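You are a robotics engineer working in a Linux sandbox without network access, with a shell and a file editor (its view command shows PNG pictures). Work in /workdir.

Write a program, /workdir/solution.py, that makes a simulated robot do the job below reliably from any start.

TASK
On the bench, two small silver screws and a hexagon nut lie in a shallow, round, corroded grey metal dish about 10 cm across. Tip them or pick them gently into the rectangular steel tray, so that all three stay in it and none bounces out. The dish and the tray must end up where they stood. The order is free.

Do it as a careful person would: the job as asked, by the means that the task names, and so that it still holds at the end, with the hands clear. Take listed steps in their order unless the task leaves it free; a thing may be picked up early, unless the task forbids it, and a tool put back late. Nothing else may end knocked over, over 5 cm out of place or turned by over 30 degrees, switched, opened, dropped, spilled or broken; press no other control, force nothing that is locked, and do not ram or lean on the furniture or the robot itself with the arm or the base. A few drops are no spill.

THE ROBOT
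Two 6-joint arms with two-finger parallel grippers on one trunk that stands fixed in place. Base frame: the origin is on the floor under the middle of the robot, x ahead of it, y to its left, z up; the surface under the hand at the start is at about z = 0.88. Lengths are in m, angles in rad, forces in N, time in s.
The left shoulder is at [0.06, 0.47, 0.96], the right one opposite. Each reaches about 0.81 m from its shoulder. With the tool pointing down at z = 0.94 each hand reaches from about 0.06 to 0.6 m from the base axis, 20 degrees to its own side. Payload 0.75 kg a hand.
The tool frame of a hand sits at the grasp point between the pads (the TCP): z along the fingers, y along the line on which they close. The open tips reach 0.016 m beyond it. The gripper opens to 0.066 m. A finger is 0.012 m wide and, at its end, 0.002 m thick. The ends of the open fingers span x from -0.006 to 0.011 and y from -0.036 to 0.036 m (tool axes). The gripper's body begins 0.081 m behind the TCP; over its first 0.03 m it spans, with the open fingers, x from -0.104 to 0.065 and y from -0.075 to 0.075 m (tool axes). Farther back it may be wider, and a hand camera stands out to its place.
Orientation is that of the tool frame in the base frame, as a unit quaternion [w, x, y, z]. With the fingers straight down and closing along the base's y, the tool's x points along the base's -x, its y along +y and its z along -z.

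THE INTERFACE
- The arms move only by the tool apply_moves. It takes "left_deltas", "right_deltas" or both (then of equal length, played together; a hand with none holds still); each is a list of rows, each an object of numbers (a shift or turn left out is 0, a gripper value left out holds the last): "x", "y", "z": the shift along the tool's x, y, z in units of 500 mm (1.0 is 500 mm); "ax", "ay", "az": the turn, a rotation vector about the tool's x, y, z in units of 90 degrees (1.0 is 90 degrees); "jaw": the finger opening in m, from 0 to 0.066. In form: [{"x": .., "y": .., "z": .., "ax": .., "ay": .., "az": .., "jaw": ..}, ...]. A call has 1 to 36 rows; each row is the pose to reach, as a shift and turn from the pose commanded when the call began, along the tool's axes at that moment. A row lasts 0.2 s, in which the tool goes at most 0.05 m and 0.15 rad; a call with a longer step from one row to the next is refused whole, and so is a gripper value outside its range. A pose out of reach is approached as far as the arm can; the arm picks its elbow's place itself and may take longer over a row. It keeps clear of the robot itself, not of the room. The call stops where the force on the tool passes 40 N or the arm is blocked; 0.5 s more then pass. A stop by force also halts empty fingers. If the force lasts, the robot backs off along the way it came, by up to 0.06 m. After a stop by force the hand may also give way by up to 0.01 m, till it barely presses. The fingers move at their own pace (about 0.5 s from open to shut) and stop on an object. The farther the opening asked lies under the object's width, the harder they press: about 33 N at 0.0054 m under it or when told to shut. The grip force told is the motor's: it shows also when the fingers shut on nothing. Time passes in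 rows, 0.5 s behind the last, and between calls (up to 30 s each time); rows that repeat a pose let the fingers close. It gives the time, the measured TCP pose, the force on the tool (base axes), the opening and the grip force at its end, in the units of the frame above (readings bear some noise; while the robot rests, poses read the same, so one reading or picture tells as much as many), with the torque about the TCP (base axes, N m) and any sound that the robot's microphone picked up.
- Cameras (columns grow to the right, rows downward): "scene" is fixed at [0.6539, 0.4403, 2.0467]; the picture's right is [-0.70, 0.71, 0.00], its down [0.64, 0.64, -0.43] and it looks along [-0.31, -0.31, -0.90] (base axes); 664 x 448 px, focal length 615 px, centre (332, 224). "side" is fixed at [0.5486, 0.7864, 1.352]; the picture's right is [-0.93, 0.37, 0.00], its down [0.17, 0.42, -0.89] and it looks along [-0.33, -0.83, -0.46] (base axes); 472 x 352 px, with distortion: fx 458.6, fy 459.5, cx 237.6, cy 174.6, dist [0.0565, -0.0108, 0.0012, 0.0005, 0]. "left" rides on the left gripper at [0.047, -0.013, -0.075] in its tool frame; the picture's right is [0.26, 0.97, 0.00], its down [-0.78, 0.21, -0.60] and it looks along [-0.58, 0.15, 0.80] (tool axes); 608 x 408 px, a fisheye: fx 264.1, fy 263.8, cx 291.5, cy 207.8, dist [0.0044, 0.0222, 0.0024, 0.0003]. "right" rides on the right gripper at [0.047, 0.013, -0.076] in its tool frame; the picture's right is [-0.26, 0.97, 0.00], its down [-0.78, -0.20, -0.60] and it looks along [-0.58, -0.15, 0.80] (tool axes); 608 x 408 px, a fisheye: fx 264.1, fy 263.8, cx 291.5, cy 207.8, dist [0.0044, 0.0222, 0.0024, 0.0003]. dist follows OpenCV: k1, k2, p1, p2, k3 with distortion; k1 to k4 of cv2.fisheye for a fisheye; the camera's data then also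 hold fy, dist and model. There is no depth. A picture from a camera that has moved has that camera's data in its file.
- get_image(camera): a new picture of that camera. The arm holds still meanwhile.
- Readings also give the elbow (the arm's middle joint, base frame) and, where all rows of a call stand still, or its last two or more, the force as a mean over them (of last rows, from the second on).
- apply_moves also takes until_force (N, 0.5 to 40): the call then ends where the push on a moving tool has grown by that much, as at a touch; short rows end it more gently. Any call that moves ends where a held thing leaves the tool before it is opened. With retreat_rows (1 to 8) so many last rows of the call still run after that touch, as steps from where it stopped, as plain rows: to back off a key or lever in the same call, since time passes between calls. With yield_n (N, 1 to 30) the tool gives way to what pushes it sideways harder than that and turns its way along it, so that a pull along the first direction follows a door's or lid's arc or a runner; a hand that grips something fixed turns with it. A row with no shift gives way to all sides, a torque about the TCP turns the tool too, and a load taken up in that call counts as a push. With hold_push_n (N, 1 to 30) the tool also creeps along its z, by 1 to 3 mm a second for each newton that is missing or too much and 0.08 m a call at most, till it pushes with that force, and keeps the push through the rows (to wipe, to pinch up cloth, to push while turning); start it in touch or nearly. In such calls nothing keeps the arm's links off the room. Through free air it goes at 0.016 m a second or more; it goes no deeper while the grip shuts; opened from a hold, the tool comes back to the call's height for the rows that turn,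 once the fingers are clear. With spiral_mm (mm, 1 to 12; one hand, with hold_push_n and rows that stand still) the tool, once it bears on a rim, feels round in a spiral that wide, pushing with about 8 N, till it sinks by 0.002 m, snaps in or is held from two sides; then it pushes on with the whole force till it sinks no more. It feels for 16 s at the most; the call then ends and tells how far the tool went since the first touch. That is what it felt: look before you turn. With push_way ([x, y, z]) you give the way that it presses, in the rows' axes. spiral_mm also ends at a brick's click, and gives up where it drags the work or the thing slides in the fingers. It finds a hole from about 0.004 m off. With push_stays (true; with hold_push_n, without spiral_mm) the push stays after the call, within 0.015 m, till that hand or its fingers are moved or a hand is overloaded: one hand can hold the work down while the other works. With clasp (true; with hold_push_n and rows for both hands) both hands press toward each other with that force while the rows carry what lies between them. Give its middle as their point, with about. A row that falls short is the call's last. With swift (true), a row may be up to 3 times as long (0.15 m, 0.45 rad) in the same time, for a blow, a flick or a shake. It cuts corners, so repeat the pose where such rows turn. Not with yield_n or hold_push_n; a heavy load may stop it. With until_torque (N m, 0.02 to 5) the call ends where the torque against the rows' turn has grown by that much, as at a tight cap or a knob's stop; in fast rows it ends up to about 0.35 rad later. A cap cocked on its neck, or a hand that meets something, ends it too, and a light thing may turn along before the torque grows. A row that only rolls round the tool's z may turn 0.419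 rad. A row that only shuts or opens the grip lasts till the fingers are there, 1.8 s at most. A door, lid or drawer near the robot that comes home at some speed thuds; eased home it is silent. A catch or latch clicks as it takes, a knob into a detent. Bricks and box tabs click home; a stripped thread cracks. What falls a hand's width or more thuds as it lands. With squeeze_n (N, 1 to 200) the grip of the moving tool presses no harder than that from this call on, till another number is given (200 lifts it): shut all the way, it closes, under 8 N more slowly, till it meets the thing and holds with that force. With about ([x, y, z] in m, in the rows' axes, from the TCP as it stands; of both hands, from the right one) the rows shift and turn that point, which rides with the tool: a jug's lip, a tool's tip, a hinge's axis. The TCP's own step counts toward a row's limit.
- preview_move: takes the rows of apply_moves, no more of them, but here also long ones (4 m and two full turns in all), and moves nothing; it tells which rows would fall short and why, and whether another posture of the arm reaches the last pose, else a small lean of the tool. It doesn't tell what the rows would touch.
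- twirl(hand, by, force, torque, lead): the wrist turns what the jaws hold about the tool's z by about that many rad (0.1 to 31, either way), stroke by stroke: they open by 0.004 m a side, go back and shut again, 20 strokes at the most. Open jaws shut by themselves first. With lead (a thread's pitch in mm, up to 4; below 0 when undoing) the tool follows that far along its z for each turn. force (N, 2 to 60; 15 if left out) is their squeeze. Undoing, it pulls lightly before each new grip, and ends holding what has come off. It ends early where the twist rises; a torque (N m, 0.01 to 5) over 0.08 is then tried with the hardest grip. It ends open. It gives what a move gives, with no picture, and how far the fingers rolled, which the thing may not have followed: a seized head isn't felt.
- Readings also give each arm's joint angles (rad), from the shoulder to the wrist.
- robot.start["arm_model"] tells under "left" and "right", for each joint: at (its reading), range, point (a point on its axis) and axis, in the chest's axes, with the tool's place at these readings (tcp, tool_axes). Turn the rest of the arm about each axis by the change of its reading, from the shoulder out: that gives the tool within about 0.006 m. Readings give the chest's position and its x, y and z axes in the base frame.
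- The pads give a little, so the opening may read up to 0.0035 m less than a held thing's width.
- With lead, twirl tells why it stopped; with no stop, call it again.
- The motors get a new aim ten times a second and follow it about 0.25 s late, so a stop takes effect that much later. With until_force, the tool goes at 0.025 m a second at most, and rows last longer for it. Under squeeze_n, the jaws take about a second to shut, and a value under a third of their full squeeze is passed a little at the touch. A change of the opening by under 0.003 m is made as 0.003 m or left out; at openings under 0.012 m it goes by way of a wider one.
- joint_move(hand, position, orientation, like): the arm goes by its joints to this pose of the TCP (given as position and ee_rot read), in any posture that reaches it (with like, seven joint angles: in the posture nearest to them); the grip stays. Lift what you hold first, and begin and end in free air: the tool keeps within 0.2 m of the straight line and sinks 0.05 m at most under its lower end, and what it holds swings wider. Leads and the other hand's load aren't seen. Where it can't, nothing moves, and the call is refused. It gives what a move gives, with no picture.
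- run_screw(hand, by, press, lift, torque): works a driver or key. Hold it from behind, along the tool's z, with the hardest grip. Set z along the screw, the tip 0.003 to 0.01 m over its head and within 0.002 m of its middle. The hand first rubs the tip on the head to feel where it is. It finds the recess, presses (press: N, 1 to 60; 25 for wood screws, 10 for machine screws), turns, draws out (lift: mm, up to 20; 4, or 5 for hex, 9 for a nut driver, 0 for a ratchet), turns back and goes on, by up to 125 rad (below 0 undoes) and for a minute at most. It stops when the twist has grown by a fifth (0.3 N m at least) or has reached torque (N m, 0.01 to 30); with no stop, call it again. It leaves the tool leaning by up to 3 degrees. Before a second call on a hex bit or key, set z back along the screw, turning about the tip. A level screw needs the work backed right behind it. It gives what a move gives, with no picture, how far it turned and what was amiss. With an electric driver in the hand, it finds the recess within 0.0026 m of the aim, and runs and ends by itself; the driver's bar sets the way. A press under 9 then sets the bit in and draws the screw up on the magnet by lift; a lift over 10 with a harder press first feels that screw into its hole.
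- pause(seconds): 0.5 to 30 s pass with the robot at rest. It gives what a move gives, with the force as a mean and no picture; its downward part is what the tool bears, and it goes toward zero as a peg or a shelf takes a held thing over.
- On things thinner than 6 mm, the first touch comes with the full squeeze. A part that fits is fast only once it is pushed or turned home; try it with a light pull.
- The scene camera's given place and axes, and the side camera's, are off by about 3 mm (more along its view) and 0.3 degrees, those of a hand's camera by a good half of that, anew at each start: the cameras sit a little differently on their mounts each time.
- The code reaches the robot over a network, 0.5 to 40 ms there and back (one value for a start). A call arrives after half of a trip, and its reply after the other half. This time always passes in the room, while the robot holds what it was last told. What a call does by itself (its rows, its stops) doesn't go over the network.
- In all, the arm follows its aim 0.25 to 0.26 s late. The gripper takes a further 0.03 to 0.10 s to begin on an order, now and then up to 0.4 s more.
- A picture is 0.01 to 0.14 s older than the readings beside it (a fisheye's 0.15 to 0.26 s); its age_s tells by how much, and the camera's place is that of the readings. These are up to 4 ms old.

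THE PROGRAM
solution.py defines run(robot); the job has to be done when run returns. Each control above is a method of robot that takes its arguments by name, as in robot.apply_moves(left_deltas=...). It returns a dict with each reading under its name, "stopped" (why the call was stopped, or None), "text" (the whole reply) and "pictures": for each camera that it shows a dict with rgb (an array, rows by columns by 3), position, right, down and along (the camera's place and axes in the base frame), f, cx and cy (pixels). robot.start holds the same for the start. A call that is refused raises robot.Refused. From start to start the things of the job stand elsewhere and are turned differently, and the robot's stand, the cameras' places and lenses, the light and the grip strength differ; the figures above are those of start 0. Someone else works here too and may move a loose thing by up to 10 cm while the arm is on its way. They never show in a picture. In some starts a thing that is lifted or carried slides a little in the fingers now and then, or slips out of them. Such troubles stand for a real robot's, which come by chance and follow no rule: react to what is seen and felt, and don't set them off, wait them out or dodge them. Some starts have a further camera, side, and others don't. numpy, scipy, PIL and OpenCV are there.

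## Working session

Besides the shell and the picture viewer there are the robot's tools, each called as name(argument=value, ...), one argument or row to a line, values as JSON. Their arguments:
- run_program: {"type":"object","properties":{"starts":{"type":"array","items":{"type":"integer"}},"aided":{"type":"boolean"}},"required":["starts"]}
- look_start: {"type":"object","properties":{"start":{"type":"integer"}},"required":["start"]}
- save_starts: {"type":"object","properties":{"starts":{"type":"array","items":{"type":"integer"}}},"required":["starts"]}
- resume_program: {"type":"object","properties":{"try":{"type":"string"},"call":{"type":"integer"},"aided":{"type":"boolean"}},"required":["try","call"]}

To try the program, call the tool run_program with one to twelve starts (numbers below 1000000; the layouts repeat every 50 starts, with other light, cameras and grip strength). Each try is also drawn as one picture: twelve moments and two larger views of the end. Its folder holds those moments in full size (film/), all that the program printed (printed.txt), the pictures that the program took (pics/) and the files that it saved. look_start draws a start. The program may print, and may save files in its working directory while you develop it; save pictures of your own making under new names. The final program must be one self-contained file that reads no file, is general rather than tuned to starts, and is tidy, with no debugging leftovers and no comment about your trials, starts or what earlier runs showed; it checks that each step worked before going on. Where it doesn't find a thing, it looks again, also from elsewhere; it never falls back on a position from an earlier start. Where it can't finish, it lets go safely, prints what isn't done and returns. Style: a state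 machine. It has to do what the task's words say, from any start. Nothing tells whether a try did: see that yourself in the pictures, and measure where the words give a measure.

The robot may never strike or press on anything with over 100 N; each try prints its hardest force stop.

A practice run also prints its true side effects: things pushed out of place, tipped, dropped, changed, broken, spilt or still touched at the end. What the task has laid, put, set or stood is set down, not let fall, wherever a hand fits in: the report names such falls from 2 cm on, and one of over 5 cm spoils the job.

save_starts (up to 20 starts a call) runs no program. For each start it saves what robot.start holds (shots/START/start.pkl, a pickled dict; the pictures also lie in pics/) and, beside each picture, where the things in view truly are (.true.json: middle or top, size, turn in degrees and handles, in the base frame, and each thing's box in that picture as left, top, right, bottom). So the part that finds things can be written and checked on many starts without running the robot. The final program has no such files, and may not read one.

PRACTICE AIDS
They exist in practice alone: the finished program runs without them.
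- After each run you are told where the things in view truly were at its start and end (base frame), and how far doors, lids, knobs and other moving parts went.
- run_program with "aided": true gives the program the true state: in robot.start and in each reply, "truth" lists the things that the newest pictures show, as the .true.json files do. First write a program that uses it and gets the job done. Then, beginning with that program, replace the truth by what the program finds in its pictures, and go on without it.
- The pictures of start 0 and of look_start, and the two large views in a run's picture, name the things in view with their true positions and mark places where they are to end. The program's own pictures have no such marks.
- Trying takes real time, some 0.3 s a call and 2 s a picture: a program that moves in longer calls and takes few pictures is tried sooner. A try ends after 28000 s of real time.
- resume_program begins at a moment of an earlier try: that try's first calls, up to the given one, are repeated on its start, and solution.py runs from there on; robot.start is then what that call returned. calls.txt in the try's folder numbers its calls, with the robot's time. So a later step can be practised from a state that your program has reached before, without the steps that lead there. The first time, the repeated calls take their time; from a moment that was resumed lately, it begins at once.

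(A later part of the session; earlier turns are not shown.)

```bash
cd /workdir && cat build.sh && wc -l src/*.py && cat src/a_head.py
```

```text
cat src/a_head.py src/b_parts.py src/c_arm.py src/d_job.py "$@" > solution.py
  450 src/a_head.py
  133 src/b_parts.py
  198 src/c_arm.py
  430 src/d_job.py
 1211 total
"""Moves two screws and a nut from the round dish into the steel tray, one by one.

The arm's readings are too coarse for such small parts, so every picture of a hand camera is
matched with a map of the bench top, drawn from the scene camera.  That tells where the fingers
truly are.  All places below are in the frame of that map; lengths are in m, angles in rad.
"""
from dataclasses import dataclass, replace

import cv2
import numpy as np
from scipy.ndimage import map_coordinates
from scipy.optimize import least_squares
from scipy.spatial.transform import Rotation

BENCH_Z = 0.88
WORK_LOW, WORK_HIGH = np.array([0.15, -0.50]), np.array([0.75, 0.65])

DISH_RADIUS, DISH_FACE_RADIUS, DISH_Z = 0.052, 0.047, BENCH_Z + 0.012
TRAY_HALF, TRAY_RIM_Z, TRAY_FLOOR_Z = np.array([0.075, 0.050]), BENCH_Z + 0.022, BENCH_Z + 0.004
SCREW_AXIS_Z, SCREW_SLOPE = 0.004, 0.13    # a screw lies on its head and its tip
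NUT_FLATS, NUT_HOLE, NUT_HEIGHT = 0.019, 0.010, 0.008
PART_RADIUS = 0.011

DISH_SURE, TRAY_SURE, NUT_SURE, SCREW_SURE, SCREW_LIKELY = 0.62, 0.72, 0.52, 0.58, 0.45    # of fits

JAW_OPEN = 0.066
TIP_NEAR = np.array([0.0088, 0.0, 0.0157])    # corners of a finger's end, in the tool frame
TIP_FAR = np.array([-0.0016, 0.0, 0.0157])
LENS_PLACE = np.array([0.047, 0.0, -0.076])
UP = np.array([0.0, 0.0, 1.0])

TILT, TILTS = np.radians(30), np.radians(np.arange(9, 49, 3))    # the hand leans away from tall things
CARRY_Z, CLEAR_Z = BENCH_Z + 0.040, BENCH_Z + 0.060    # of the fingertips, with and without a part
SQUEEZE, MIN_HELD, MAX_HELD = 12, 0.002, 0.026
TRAY_ANGLES = np.radians(np.arange(0, 180, 2.5))
TRAY_SPOTS = [(0.037, 0), (-0.037, 0), (0, 0), (0.018, 0.015), (-0.018, -0.015), (0.018, -0.015), (-0.018, 0.015)]
LOOKOUTS = [np.array([0.42, y]) for y in (0.1, 0.3, -0.1, -0.3)]
MAX_STEPS, MAX_TROUBLES = 160, 6


class Trouble(Exception):
    """A step did not work."""


# ---------------------------------------------------------------- geometry

def turn(vector):
    return cv2.Rodrigues(np.asarray(vector, float))[0]


def turn_between(start, end):
    """The rotation vector, in the base frame, that takes one orientation to another."""
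    return Rotation.from_matrix(end @ start.T).as_rotvec()


def direction(angle):
    return np.array([np.cos(angle), np.sin(angle)])


def bearing(vector):
    return float(np.arctan2(vector[1], vector[0]))


def wrapped(angle, period=2 * np.pi):
    return (angle + period / 2) % period - period / 2


def norm(vector):
    return np.linalg.norm(vector, axis=-1)


def point(xy, z):
    return np.array([xy[0], xy[1], z])


def tool_axes(heading, tilt):
    """Fingers down and leaning forward along the heading; they close level, across it."""
    return turn(UP * heading) @ turn([0.0, -tilt, 0.0]) @ np.diag([-1.0, 1.0, -1.0])


class Grid:
    """A level raster: columns run along x, rows along y."""

    def __init__(self, low, high, step):
        self.low, self.step = np.asarray(low, float), step
        self.size = tuple(int(n) + 1 for n in np.round((np.asarray(high) - self.low) / step))

    @classmethod
    def around(cls, middle, half, step):
        half = round(half / step) * step
        return cls(np.asarray(middle[:2]) - half, np.asarray(middle[:2]) + half, step)

    def places(self, fine=1):
        x, y = ((np.arange(n * fine) - (fine - 1) / 2) * self.step / fine for n in self.size)
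        return np.stack(np.meshgrid(x, y), -1) + self.low

    def place(self, cell):
        return self.low + np.asarray(cell, float) * self.step

    def cell(self, xy):
        return (np.asarray(xy) - self.low) / self.step


def blur(image, sigma, mask=None):
    if mask is None:
        return cv2.GaussianBlur(image, (0, 0), sigma)
    return blur(image * mask, sigma) / (blur(mask, sigma) + 1e-6)


def correlate(image, kernel):
    return cv2.filter2D(image, -1, kernel.astype(np.float32), borderType=cv2.BORDER_CONSTANT)


# ---------------------------------------------------------------- cameras

class View:
    """A picture with its camera."""

    def __init__(self, picture):
        self.rgb = np.asarray(picture["rgb"])
        self.grey = cv2.cvtColor(self.rgb, cv2.COLOR_RGB2GRAY).astype(np.float32)
        self.position = np.array(picture["position"], float)
        axes = np.array([picture["right"], picture["down"], picture["along"]], float).T
        self.axes = Rotation.from_matrix(axes).as_matrix()
        self.focal = np.array([picture["f"], picture.get("fy", picture["f"])])
        self.centre = np.array([picture["cx"], picture["cy"]])
        self.dist = np.asarray(picture.get("dist", np.zeros(5)), float)
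        self.fisheye = picture.get("model") == "fisheye"
        lit = (blur(self.grey, 2) > 14).astype(np.uint8)
        self.clear = cv2.erode(lit, np.ones((9, 9), np.uint8)).astype(np.float32)

    def pixels(self, points):
        return self.lens((np.asarray(points) - self.position) @ self.axes)

    def lens(self, local):
        k = self.dist
        if self.fisheye:
            aside = np.hypot(local[..., 0], local[..., 1]) + 1e-12
            angle = np.arctan2(aside, local[..., 2])
            a2 = angle * angle
            bent = angle * (1 + a2 * (k[0] + a2 * (k[1] + a2 * (k[2] + a2 * k[3]))))
            return local[..., :2] * (bent / aside)[..., None] * self.focal + self.centre
        flat = np.clip(local[..., :2] / np.maximum(local[..., 2:], 1e-6), -1.5, 1.5)
        x, y = flat[..., 0], flat[..., 1]
        r2 = x * x + y * y
        gain = 1 + r2 * (k[0] + r2 * (k[1] + r2 * k[4]))
        bent = np.stack([x * gain + 2 * k[2] * x * y + k[3] * (r2 + 2 * x * x),
                         y * gain + 2 * k[3] * x * y + k[2] * (r2 + 2 * y * y)], -1)
        return bent * self.focal + self.centre

    def from_above(self, grid, z, image=None, fine=1):
        """The picture laid flat on the plane at height z, and a mask of where it shows that."""
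        places = grid.places(fine)
        rays = np.dstack([places, np.full(places.shape[:2], z)]) - self.position
        where = self.lens(rays @ self.axes).astype(np.float32)
        flat, seen = (cv2.remap(layer, where, None, cv2.INTER_LINEAR)
                      for layer in (self.grey if image is None else image, self.clear))
        seen *= -rays[..., 2] > 0.28 * norm(rays)
        flat, seen = (cv2.resize(layer, grid.size, interpolation=cv2.INTER_AREA)
                      for layer in (flat, seen))
        return flat, (seen > 0.99).astype(np.float32)

    def shows(self, xy, z):
        """Which of these places on the plane z are in clear sight."""
        where = self.pixels(np.c_[xy, np.full(len(xy), z)])
        return map_coordinates(cv2.erode(self.clear, np.ones((25, 25), np.uint8)), where.T[::-1], order=0) > 0

    def slant(self, xy, z):
        """How far a point seems to shift on the plane z for each metre that it lies higher."""
        return (np.asarray(xy) - self.position[:2]) / (self.position[2] - z)


def finger_edges(width, sign):
    """One finger's outline near its end, as pairs of points: the end, the inner and outer edge."""
    aside = np.array([0.0, sign * width / 2, 0.0])
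    near, far = TIP_NEAR + aside, TIP_FAR + aside
    outer = near + [0.0, sign * 0.0005, 0.0]
    return ((near, far), (far, far + [-0.0028, 0.0, -0.02]),
            (outer, outer + [0.0031, sign * 0.0114, -0.02]))


def mask_fingers(view, lens_place, lens_axes, width):
    """Takes the fingers out of the view's clear area."""
    height, length = view.grey.shape
    hidden = np.zeros((height, length), np.uint8)
    along = np.linspace(0, 1, 8)[:, None]
    for sign in (-1, 1):
        _, (far, inner), (near, outer) = finger_edges(width, sign)
        inner = view.lens((far + along * 4 * (inner - far) - lens_place) @ lens_axes)
        outer = view.lens((near + along * 3.5 * (outer - near) + along ** 2 * [0.008, 0, 0]
                           - lens_place) @ lens_axes)
        border = length if sign > 0 else 0
        corners = [[border, outer[-1, 1]], [border, height], [inner[-1, 0], height]]
        outline = np.vstack([outer, corners, inner[::-1]])
        cv2.fillPoly(hidden, [outline.round().astype(np.int32)], 1)
    view.clear *= 1 - cv2.dilate(hidden, np.ones((7, 7), np.uint8))


def fit_lens_place(view, lens_place, lens_axes, width):
    """Where the hand's camera sits in the tool frame, by the fingertips; None if they are unclear."""
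    points, tangents = [], []
    for sign in (-1, 1):
        for (start, end), way in zip(finger_edges(width, sign), (-sign, -sign, sign)):
            points += [start + t * (end - start) for t in np.linspace(0.18, 0.82, 8)]
            tangents += [0.01 * way * (end - start)] * 8
    points, tangents = np.array(points), np.array(tangents)
    smooth = blur(np.log(view.grey + 20), 0.8)
    shift = np.zeros(3)

    def project(shift_mm, these=points):
        return view.lens((these - lens_place - shift_mm / 1000) @ lens_axes)

    for reach in (12, 6, 3):
        pixels = project(shift)
        normals = (project(shift, points + tangents) - pixels)[:, ::-1] * [1, -1]
        normals /= norm(normals)[:, None]
        steps = np.arange(-reach, reach + 0.1, 0.25)
        probes = pixels[:, None] + normals[:, None] * steps[:, None]
        rise = np.gradient(map_coordinates(smooth, [probes[..., 1], probes[..., 0]], order=1), axis=1)
        found = pixels + normals * steps[rise.argmax(1), None]
        fit = least_squares(lambda s: np.r_[((project(s) - found) * normals).sum(1), s / 4],
                            shift, loss="cauchy", f_scale=0.7)
        shift = fit.x
    if np.mean(np.abs(fit.fun[:-3]) < 1.0) < 0.8 or norm(shift) > 8:
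        return None
    return lens_place + shift / 1000


# ---------------------------------------------------------------- the bench as a landmark

class BenchMap:
    """The stains and scratches of the bench top, seen from above."""

    GRID = Grid(WORK_LOW - 0.03, WORK_HIGH + 0.03, 0.0015)
    SPREAD = np.array([0.008] * 3 + [0.07] * 3)    # how far readings lie from the truth

    def __init__(self, view, raised):
        self.texture, self.known = self.flatten(view, self.GRID, raised)

    @staticmethod
    def flatten(view, grid, raised):
        """The bench's texture at even contrast, without what the raised things hide."""
        flat, seen = view.from_above(grid, BENCH_Z, np.log(view.grey + 8), fine=2)
        for thing in raised:
            foot = thing.outline()
            top = foot + view.slant(foot, thing.top) * (thing.top - BENCH_Z)
            hull = cv2.convexHull(grid.cell(np.vstack([foot, top])).round().astype(np.int32))
            cv2.fillConvexPoly(seen, hull, 0)
            cv2.polylines(seen, [hull], True, 0, 5)
        band = blur(flat, 0.9, seen) - blur(flat, 5, seen)
        return band / np.sqrt(blur(band * band, 6, seen) + 1e-4) * seen, seen

    def extend(self, view, raised):
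        """Fills blank areas of the map from a view whose place is known."""
        texture, seen = self.flatten(view, self.GRID, raised)
        new = (seen > 0) & (self.known == 0)
        self.texture[new], self.known[new] = texture[new], 1

    def matches(self, view, raised, search, half):
        """Pairs of bench points: where the view puts a patch, and where the map has it."""
        first = np.maximum(self.GRID.cell(view.position[:2] - 0.33).astype(int), 0)
        last = np.minimum(self.GRID.cell(view.position[:2] + 0.33).astype(int),
                          np.array(self.GRID.size) - 1)
        grid = Grid(self.GRID.place(first), self.GRID.place(last), self.GRID.step)
        texture, seen = self.flatten(view, grid, raised)
        cover = cv2.blur(seen, (2 * half + 1,) * 2)
        chart, wide = self.texture[first[1]:, first[0]:], half + search
        pairs = []
        for row in range(wide, grid.size[1] - wide, half):
            for col in range(wide, grid.size[0] - wide, half):
                if cover[row, col] < 0.8:
                    continue
                fits = cv2.matchTemplate(chart[row - wide:row + wide + 1, col - wide:col + wide + 1],
                                         texture[row - half:row + half + 1, col - half:col + half + 1],
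                                         cv2.TM_CCOEFF_NORMED)
                _, best, _, (x, y) = cv2.minMaxLoc(fits)
                if best > 0.5 and 0 < min(x, y) and max(x, y) < 2 * search:
                    peak = [0.5 * (a - c) / (a - 2 * b + c - 1e-9)
                            for a, b, c in (fits[y, x - 1:x + 2], fits[y - 1:y + 2, x])]
                    pairs.append([[col, row], np.array([col + x, row + y]) - search + peak])
        places = grid.place(np.reshape(pairs, (-1, 2, 2)))
        return np.concatenate([places, np.full((len(places), 2, 1), BENCH_Z)], -1)

    def locate(self, view, tcp, guess, raised):
        """Corrects the view's place; returns that shift and turn about the TCP, or None."""
        read_position, read_axes = view.position, view.axes
        rng = np.random.default_rng(0)
        error = np.array(guess, float)

        def placed(error):
            rotation = turn(error[3:])
            return tcp + error[:3] + rotation @ (read_position - tcp), rotation @ read_axes

        for search, half, slack in ((22, 11, 3.0), (7, 9, 1.3), (3, 8, 1.3)):
            view.position, view.axes = placed(error)
            pairs = self.matches(view, raised, search, half)
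            if len(pairs) < 8:
                return None
            rays = (pairs[:, 0] - view.position) @ view.axes
            rays /= norm(rays)[:, None]

            def misses(error):
                position, axes = placed(error)
                return np.cross(rays @ axes.T, pairs[:, 1] - position) / 0.0006

            miss = misses(error)
            slope = np.stack([misses(error + 1e-5 * e) - miss for e in np.eye(6)], -1) / 1e-5

            def solve(weights):
                rows = (slope * weights[:, None, None]).reshape(-1, 6)
                return np.linalg.solve(rows.T @ rows + np.diag(self.SPREAD ** -2),
                                       -rows.T @ (miss * weights[:, None]).ravel()
                                       - error / self.SPREAD ** 2)

            def agreement(step):
                return 1 / (1 + (norm(miss + slope @ step) / slack) ** 2)

            trials = [solve((rng.permutation(len(pairs)) < 3).astype(float)) for _ in range(150)]
            step = max(trials, key=lambda step: agreement(step).sum())
            for _ in range(8):
                step = solve(agreement(step))
            error = error + step
        agreed = agreement(step) > 0.3
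        if agreed.sum() < 25 or agreed.mean() < 0.5 or np.any(np.abs(error) > 4 * self.SPREAD):
            return None
        view.position, view.axes = placed(error)
        return error


# ---------------------------------------------------------------- the dish and the tray

@dataclass
class Dish:
    xy: np.ndarray
    score: float = 0.0
    top = DISH_Z

    def outline(self):
        return self.xy + DISH_RADIUS * direction(np.linspace(0, 2 * np.pi, 24)).T

    def depth(self, xy):
        """How far inside the edge a place lies; below zero outside."""
        return DISH_RADIUS - norm(xy - self.xy)

    def gap(self, xy):
        return -self.depth(xy)


@dataclass
class Tray:
    xy: np.ndarray
    angle: float
    score: float = 0.0
    top = TRAY_RIM_Z

    def place(self, local):
        return self.xy + np.asarray(local) @ turn(UP * self.angle)[:2, :2].T

    def outline(self):
        return self.place(TRAY_HALF * [[1, 1], [-1, 1], [-1, -1], [1, -1]])

    def depth(self, xy):
        """How far inside the edge a place lies; below zero outside."""
        return (TRAY_HALF - np.abs((xy - self.xy) @ turn(UP * self.angle)[:2, :2])).min(-1)

    def gap(self, xy):
        return np.abs(self.depth(xy) - 0.002) - 0.002


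def edge_field(flat, seen, sigma, floor):
    """Edge directions as doubled-angle vectors: of length one on a clean edge, else short."""
    smooth = blur(flat, sigma, seen)
    gy, gx = np.gradient(smooth)
    seen = cv2.erode(seen, np.ones((3, 3), np.uint8))
    energy = blur(gx * gx + gy * gy, sigma) + floor ** 2
    return blur(gx * gx - gy * gy, sigma) / energy * seen, blur(2 * gx * gy, sigma) / energy * seen


def line_field(flat, seen, sigma, floor):
    """The same for thin light lines."""
    gy, gx = np.gradient(blur(flat, sigma, seen))
    (gxy, gxx), gyy = np.gradient(gx), np.gradient(gy, axis=0)
    a, b = gyy - gxx, -2 * gxy
    seen = cv2.erode(seen, np.ones((5, 5), np.uint8)) * (gxx + gyy < 0)
    energy = np.sqrt(blur(a * a + b * b, 1.5 * sigma) + floor ** 2)
    return np.clip(a / energy, -1.5, 1.5) * seen, np.clip(b / energy, -1.5, 1.5) * seen


def splat(cells, weights, half):
    """A kernel that holds the weights at cells counted from its middle."""
    kernel = np.zeros((2 * half + 1,) * 2)
    base = np.floor(cells).astype(int)
    for corner in ((0, 0), (0, 1), (1, 0), (1, 1)):
        share = (1 - np.abs(cells - base - corner)).prod(1)
        np.add.at(kernel, tuple((base + corner + half).T[::-1]), weights * share)
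    return kernel


def edge_score(field, offsets, normals, step):
    """For each cell, how well an outline about it runs along the edges (1 at best)."""
    half = int(np.abs(offsets).max() / step) + 2
    return sum(correlate(layer, splat(offsets / step, wave(2 * normals) / len(normals), half))
               for layer, wave in zip(field, (np.cos, np.sin)))


def best_cell(scores, grid):
    _, score, _, cell = cv2.minMaxLoc(scores)
    return score, grid.place(cell)


def find_dish(view, grid):
    """The best fit of the dish: a light ring round a face with a pale middle."""
    flat, seen = view.from_above(grid, DISH_Z, np.log(view.grey + 8), fine=2)
    field = edge_field(flat, seen, 0.8, 0.008)
    angles = np.linspace(0, 2 * np.pi, 160, endpoint=False)
    half = int(0.06 / grid.step) + 2

    def ring(image, radius):
        return correlate(image, splat(radius * direction(angles).T / grid.step, 1 / len(angles), half))

    def shade(*radii):
        return sum(ring(flat * seen, r) for r in radii) / (sum(ring(seen, r) for r in radii) + 1e-3)

    edges = sum(edge_score(field, radius * direction(angles).T, angles, grid.step)
                for radius in (DISH_FACE_RADIUS, DISH_RADIUS)) / 2
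    face = shade(0.041, 0.044)
    light_ring = np.clip((shade(0.0495) - face) / 0.1, 0, 1)
    pale_middle = np.clip((shade(0.010, 0.016, 0.022) - face) / 0.15, 0, 1)
    score, xy = best_cell(edges * np.sqrt(light_ring * pale_middle), grid)
    return Dish(xy, score)


def find_tray(view, grid, angles, share=0.8, middles=1.0):
    """The best fit of the tray's rim, of which at least that share should be in sight."""
    flat, seen = view.from_above(grid, TRAY_RIM_Z, np.log(view.grey + 8), fine=2)
    field = (0.4 * np.array(edge_field(flat, seen, 0.8, 0.006))
             + 0.6 * np.array(line_field(flat, seen, 0.8, 0.01)))
    seen = cv2.erode(seen, np.ones((3, 3), np.uint8))
    long, short = TRAY_HALF - 0.0015
    sides = [((x, s * short), np.pi / 2) for x in np.arange(-0.066, 0.067, 0.001) for s in (-1, 1)]
    sides += [((s * long, y), 0.0) for y in np.arange(-0.041, 0.042, 0.001) for s in (-1, 1)]
    offsets, normals = (np.array(column) for column in zip(*sides))
    fits = []
    for angle in angles:
        rim = Tray(np.zeros(2), angle).place(offsets)
        shown = correlate(seen, splat(rim / grid.step, 1 / len(rim), int(0.09 / grid.step) + 2))
        scores = edge_score(field, rim, normals + angle, grid.step) / np.maximum(shown, share)
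        score, xy = best_cell(scores * middles, grid)
        fits.append(Tray(xy, angle, score))
    return max(fits, key=lambda tray: tray.score)
```

```bash
cd /workdir && cat src/b_parts.py src/c_arm.py
```

```text
# ---------------------------------------------------------------- the screws and the nut

CONTRAST = {DISH_Z: 0.45, BENCH_Z: 0.4, TRAY_FLOOR_Z: 0.3}    # of a screw against each floor


@dataclass
class Part:
    kind: str
    xy: np.ndarray
    floor: float    # the height of what it lies on
    angle: float    # a screw's way from head to tip; the way that a nut's flat faces
    score: float

    @property
    def top(self):
        return self.floor + 0.010

    def gap(self, xy):
        return norm(xy - self.xy) - PART_RADIUS


def shifted(image, cells):
    """The image as read so many cells away from each cell."""
    return cv2.warpAffine(image, np.c_[np.eye(2), -np.asarray(cells)], image.shape[::-1],
                          borderMode=cv2.BORDER_REPLICATE)


def peaks(scores, grid, least, apart=0.014):
    """The cells (row, column) where the scores peak, best first."""
    scores, found = scores.copy(), []
    while len(found) < 5:
        _, score, _, cell = cv2.minMaxLoc(scores)
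        if score < least:
            break
        found.append(cell[::-1])
        cv2.circle(scores, cell, int(apart / grid.step), -1, -1)
    return found


def screw_scores(view, grid, floor, angles, raised):
    """For each angle and cell, how much a bright shank with a head stands out there."""
    level, places, mm = floor + SCREW_AXIS_Z, grid.places(), 0.001 / grid.step
    colour, seen = view.from_above(grid, level, np.log(view.rgb + np.float32(8)))
    grey, blueness = colour.mean(-1), colour[..., 2] - colour[..., :2].mean(-1)
    sparkle = np.sqrt(blur((blur(grey, 0.4 * mm, seen) - blur(grey, 1.2 * mm, seen)) ** 2, 0.8 * mm, seen))
    silver = grey + 3 * blur(blueness, 0.6 * mm, seen) + 3 * sparkle
    silver = blur(np.where(seen > 0, silver, blur(silver, 4 * mm, seen)), 0.6 * mm)
    blob = blur(silver, 1.3 * mm)
    slant = view.slant(places, level)
    rims = np.any([np.abs(thing.depth(places - slant * (z - level)) - 0.002) < 0.005
                   for thing in raised for z in (thing.top, (thing.top + floor) / 2, floor)], 0).astype(np.float32)
    scores = []
    for angle in angles:
        along = (direction(angle) - slant.mean((0, 1)) * SCREW_SLOPE) * mm
        across = direction(angle + np.pi / 2) * mm

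        def at(image, u, v=0.0):
            return shifted(image, u * along + v * across)

        def beside(image, *spots):
            return np.array([at(image, u, sign * v) for u, v in spots for sign in (-1, 1)])

        bar = correlate(silver, splat(np.linspace(-2, 2, 9)[:, None] * along, 1 / 9, int(4 * mm) + 2))
        flanks = beside(bar, (0, 3.8))
        ridge = bar - (flanks.max(0) + flanks.mean(0)) / 2
        shank = [at(ridge, u) for u in (-3, 1, 5, 8.5)]
        head = at(blob, -8.5) - beside(blob, (-14, 1.5), (-12.5, 5), (-8.5, 7.5)).max(0)
        neck = beside(blob, (-8, 2.7)).mean(0) - beside(blob, (-2.5, 3.6)).mean(0)
        tip = at(bar, 8) - beside(blob, (14, 1.3), (12.5, 4)).max(0)
        cues = np.tanh(np.array(shank + [head, neck, tip]) / CONTRAST[floor])
        score = (cues[:4].mean(0) + cues[4:].mean(0) + cues.min(0)) / 3
        score -= 0.13 * sum(at(rims, u) for u in (-8, 0, 8))
        scores.append(score * at(seen, -10) * at(seen, 10))
    return np.array(scores)


def find_screws(view, grid, floor, allowed, raised, least):
    angles = np.radians(np.arange(0, 360, 10))
    scores = screw_scores(view, grid, floor, angles, raised) * allowed
    found = []
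    for row, col in peaks(scores.max(0), grid, least):
        rough = grid.place((col, row))
        close = Grid.around(rough, 0.02, 0.0004)
        turns = angles[scores[:, row, col].argmax()] + np.radians(np.arange(-10, 11, 2))
        fine = screw_scores(view, close, floor, turns, raised) * (norm(close.places() - rough) < 0.003)
        best, row, col = np.unravel_index(fine.argmax(), fine.shape)
        found.append(Part("screw", close.place((col, row)), floor, turns[best], float(fine.max())))
    return found


def find_nuts(view, grid, floor, allowed, least):
    """Hexagons with a dark hole, seen on the level of their top face."""
    flat, seen = view.from_above(grid, floor + NUT_HEIGHT, np.log(view.grey + 8))
    mm = 0.001 / grid.step
    field = edge_field(flat, seen, 0.6 * mm, 0.008 / mm)
    smooth = blur(flat, mm, seen)
    ring, hole = (np.array([shifted(smooth, radius * mm * direction(angle))
                            for angle in np.radians(np.arange(0, 360, 30))]) for radius in (7.3, 2.2))
    dark = np.sqrt(np.clip((np.sort(ring, 0)[1] - hole.mean(0)) / 0.15, 0, 1))
    angles = np.radians(np.arange(0, 60, 10))
    scores = []
    for angle in angles:
        normals = np.repeat(angle + np.arange(6) * np.pi / 3, 7)
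        sides = (direction(normals) + np.tile(np.linspace(-0.42, 0.42, 7), 6) * direction(normals + np.pi / 2)).T
        edges = sum(edge_score(field, sides * size / 2, normals, grid.step) for size in (NUT_HOLE, NUT_FLATS))
        scores.append(edges / 2 * dark * allowed)
    scores = np.array(scores)
    return [Part("nut", grid.place((col, row)), floor, angles[scores[:, row, col].argmax()],
                 float(scores[:, row, col].max())) for row, col in peaks(scores.max(0), grid, least)]


def floor_at(xy, dish, tray):
    return np.where(dish.depth(xy) > 0, DISH_Z, np.where(tray.depth(xy) > 0, TRAY_FLOOR_Z, BENCH_Z))


def merged(parts):
    """The parts, best first, without those that lie on top of a better one."""
    kept = []
    for part in sorted(parts, key=lambda part: (part.kind == "nut", part.score), reverse=True):
        if all(norm(part.xy - other.xy) > (0.013 if other.kind == "nut" else 0.008) for other in kept):
            kept.append(part)
    return kept


def find_parts(view, middle, radius, floor, dish, tray, least):
    """The screws and nuts that lie on this floor within the radius."""
    grid = Grid.around(middle, radius + 0.016, 0.0007)
    places = grid.places()
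    allowed = (floor_at(places, dish, tray) == floor) & (norm(places - middle) < radius) & (tray.gap(places) > 0.002)
    return merged(find_nuts(view, grid, floor, allowed, NUT_SURE)
                  + find_screws(view, grid, floor, allowed, (dish, tray), least))


# ---------------------------------------------------------------- the arms

class Chain:
    """The kinematics of one arm."""

    def __init__(self, start, side):
        model = start["arm_model"][side]
        chest = np.array(start["chest position"])
        self.used = [i for i, axis in enumerate(model["axis"]) if norm(np.array(axis)) > 0.5]
        self.zero, self.limits, self.points, self.axes = (
            np.array(model[key])[self.used] for key in ("at", "range", "point", "axis"))
        self.points += chest
        self.axes /= norm(self.axes)[:, None]
        self.tcp = np.array(model["tcp"]) + chest
        self.tool = Rotation.from_matrix(np.array(model["tool_axes"]).T).as_matrix()
        self.shoulder, elbow, wrist = self.points[[1, 2, 4]]
        self.wrist = self.tool.T @ (wrist - self.tcp)
        self.length = norm(elbow - self.shoulder) + norm(wrist - elbow)

    def forward(self, joints):
        """The tool's place and axes, and their Jacobian."""
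        rotation, shift, axes, points = np.eye(3), np.zeros(3), [], []
        for axis, pivot, angle in zip(self.axes, self.points, joints - self.zero):
            axes.append(rotation @ axis)
            points.append(rotation @ pivot + shift)
            step = turn(axis * angle)
            shift = shift + rotation @ (pivot - step @ pivot)
            rotation = rotation @ step
        place = rotation @ self.tcp + shift
        jacobian = np.vstack([np.cross(axes, place - np.array(points)).T, np.transpose(axes)])
        return place, rotation @ self.tool, jacobian

    def inverse(self, place, axes, seed):
        """The joint angles near the seed that give this pose, or None."""
        joints = np.array(seed)
        for _ in range(40):
            now, now_axes, jacobian = self.forward(joints)
            miss = np.r_[place - now, turn_between(now_axes, axes)]
            if np.abs(miss).max() < 2e-5:
                return joints
            step = np.linalg.solve(jacobian.T @ jacobian + 1e-5 * np.eye(6), jacobian.T @ miss)
            joints = np.clip(joints + step * min(1, 0.3 / np.abs(step).max()),
                             self.limits[:, 0] + 0.05, self.limits[:, 1] - 0.05)
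        return None

    def posture(self, place, axes):
        """The elbow-up joint angles for a pose, or None where the arm would be strained."""
        if norm(place + axes @ self.wrist - self.shoulder) > self.length:
            return None
        swing = wrapped(bearing(place - self.shoulder) - bearing(self.tcp - self.shoulder))
        seed = np.array([self.zero[0] + swing * self.axes[0, 2], 0.3, 1.3, 0.0, 1.1, 0.0])
        joints = self.inverse(place, axes, seed)
        if joints is None or joints[2] < 0.6 or joints[4] < 0.35 or np.abs(joints[[3, 5]]).max() > 2.4:
            return None
        return joints


class Arm:
    """One arm, steered by where its fingers truly are.

    Friction leaves each joint short of its aim, by an amount that depends on the way it last
    moved.  The aims are led by that amount.
    """

    def __init__(self, robot, side):
        self.robot, self.side = robot, side
        self.chain = Chain(robot.start, side)
        self.error = np.zeros(6)    # true pose less read pose: a shift, and a turn about the TCP
        self.lenses = []
        self.take(robot.start)
        self.aim = self.joints.copy()
        self.synced = False

    def take(self, reply):
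        """Takes in the readings of a reply."""
        self.read_place = np.array(reply[self.side + "_position"])
        self.read_axes = Rotation.from_quat(np.roll(reply[self.side + "_ee_rot"], -1)).as_matrix()
        self.width = reply[self.side + "_gripper_width"]
        joints = np.array(reply[self.side + "_joint angles"])[self.chain.used]
        place, _, jacobian = self.chain.forward(joints)
        self.joints = joints + np.linalg.pinv(jacobian[:3], 0.05) @ (self.read_place - place)

    @property
    def place(self):
        return self.read_place + self.error[:3]

    @property
    def axes(self):
        return turn(self.error[3:]) @ self.read_axes

    @property
    def tip(self):
        return self.place + self.axes @ TIP_NEAR

    def as_read(self, place, axes):
        return place - self.error[:3], turn(self.error[3:]).T @ axes

    def posture(self, place, axes):
        return self.chain.posture(*self.as_read(place, axes))

    def heading_to(self, xy):
        return bearing(np.asarray(xy[:2]) - self.chain.shoulder[:2])

    def lag(self, joints):
        """Reading less aim of each joint after a move up (first row) and down (second row)."""
        lever = norm(self.chain.forward(joints)[0][:2] - self.chain.shoulder[:2])
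        return np.array([[-0.002, 0.041 * lever - 0.017, -0.001, -0.002, -0.003, -0.002],
                         [0.003, 0.089 * lever - 0.005, 0.014, 0.002, 0.005, 0.002]])

    def swing(self, place, axes):
        """A long move through free air, which also makes the arm's aim known."""
        joints = self.posture(place, axes)
        if joints is None:
            raise Trouble(f"the {self.side} hand can't reach {np.round(place, 2)}")
        place, axes = self.as_read(place, axes)
        like = np.zeros(7)
        like[self.chain.used] = joints
        self.take(self.robot.joint_move(
            hand=self.side, position=place.tolist(), like=like.tolist(),
            orientation=np.roll(Rotation.from_matrix(axes).as_quat(), 1).tolist()))
        self.aim, self.synced = joints, True

    def play(self, aims, jaw=None, **options):
        """Runs rows of joint aims; False if the robot broke the call off."""
        origin, origin_axes, _ = self.chain.forward(self.aim)
        rows = []
        for aim in aims:
            place, axes, _ = self.chain.forward(aim)
            shift = origin_axes.T @ (place - origin) / 0.5
            swivel = origin_axes.T @ turn_between(origin_axes, axes) / (np.pi / 2)
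            rows.append(dict(zip(("x", "y", "z", "ax", "ay", "az"), np.r_[shift, swivel].tolist())))
            if jaw is not None:
                rows[-1]["jaw"] = float(jaw)
        reply = self.robot.apply_moves(**{self.side + "_deltas": rows}, **options)
        self.take(reply)
        self.aim = aims[-1]
        if reply["stopped"]:
            self.aim, self.synced = self.joints.copy(), False
        return not reply["stopped"]

    def glide(self, *poses, step=0.02, jaw=None):
        """Moves in straight lines through the poses; False if the robot broke the move off."""
        aims, joints, expected = [self.aim], self.joints, self.joints.copy()
        for pose in poses:
            start, start_axes, _ = self.chain.forward(joints)
            end, end_axes = self.as_read(*pose)
            swivel = turn_between(start_axes, end_axes)
            count = int(max(norm(end - start) / step, norm(swivel) / 0.09)) + 1
            for share in np.arange(1, count + 1) / count:
                joints = self.chain.inverse(start + share * (end - start),
                                            turn(share * swivel) @ start_axes, joints)
                if joints is None:
                    raise Trouble(f"the {self.side} hand can't reach {np.round(pose[0], 2)}")
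                moving = np.abs(joints - expected) > 0.001
                aim = joints - np.where(joints > expected, *self.lag(joints))
                aims += self.bridge(aims[-1], np.where(moving, aim, aims[-1]))
                expected[moving] = joints[moving]
        aims = aims[1:] + aims[-1:] * 2
        return all(self.play(aims[first:first + 36], jaw) for first in range(0, len(aims), 36))

    def bridge(self, start, end):
        """Rows from one aim to the next, none of them too long for the robot."""
        (a, a_axes, _), (b, b_axes, _) = self.chain.forward(start), self.chain.forward(end)
        count = int(max(norm(b - a) / 0.047, norm(turn_between(a_axes, b_axes)) / 0.14)) + 1
        return [start + (end - start) * (i + 1) / count for i in range(count)]

    def rise(self, height):
        """Lifts the fingertips to that height, drawing back toward the shoulder if it must."""
        lift = UP * max(height - self.tip[2], 0.0)
        inward = -point(direction(self.heading_to(self.place)), 0.0)
        for back in (0.0, 0.02, 0.04, 0.07):
            if self.posture(self.place + lift + back * inward, self.axes) is not None:
                break
        first = lift * min(1.0, 0.025 / (lift[2] + 1e-6))
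        return self.glide((self.place + first, self.axes), (self.place + lift + back * inward, self.axes))

    def set_jaw(self, width, rows=3, **options):
        return self.play([self.aim] * rows, width, **options)

    def look(self, chart, raised):
        """A picture that is placed on the map; it also tells the hand's true pose.  Or None."""
        self.take(self.robot.pause(seconds=0.5))
        view = View(self.robot.get_image(camera=self.side)["pictures"][self.side])
        given = self.read_axes.T @ (view.position - self.read_place)
        lens_axes = self.read_axes.T @ view.axes
        if len(self.lenses) < 5 and self.width > 0.05:
            fitted = fit_lens_place(view, given, lens_axes, self.width)
            self.lenses += [] if fitted is None else [fitted]
        lens = np.median(self.lenses, axis=0) if self.lenses else given
        view.position = self.read_place + self.read_axes @ lens
        mask_fingers(view, lens, lens_axes, self.width)
        error = chart.locate(view, self.read_place, self.error, raised)
        if error is None:
            return None
        self.error = error
        return view
```

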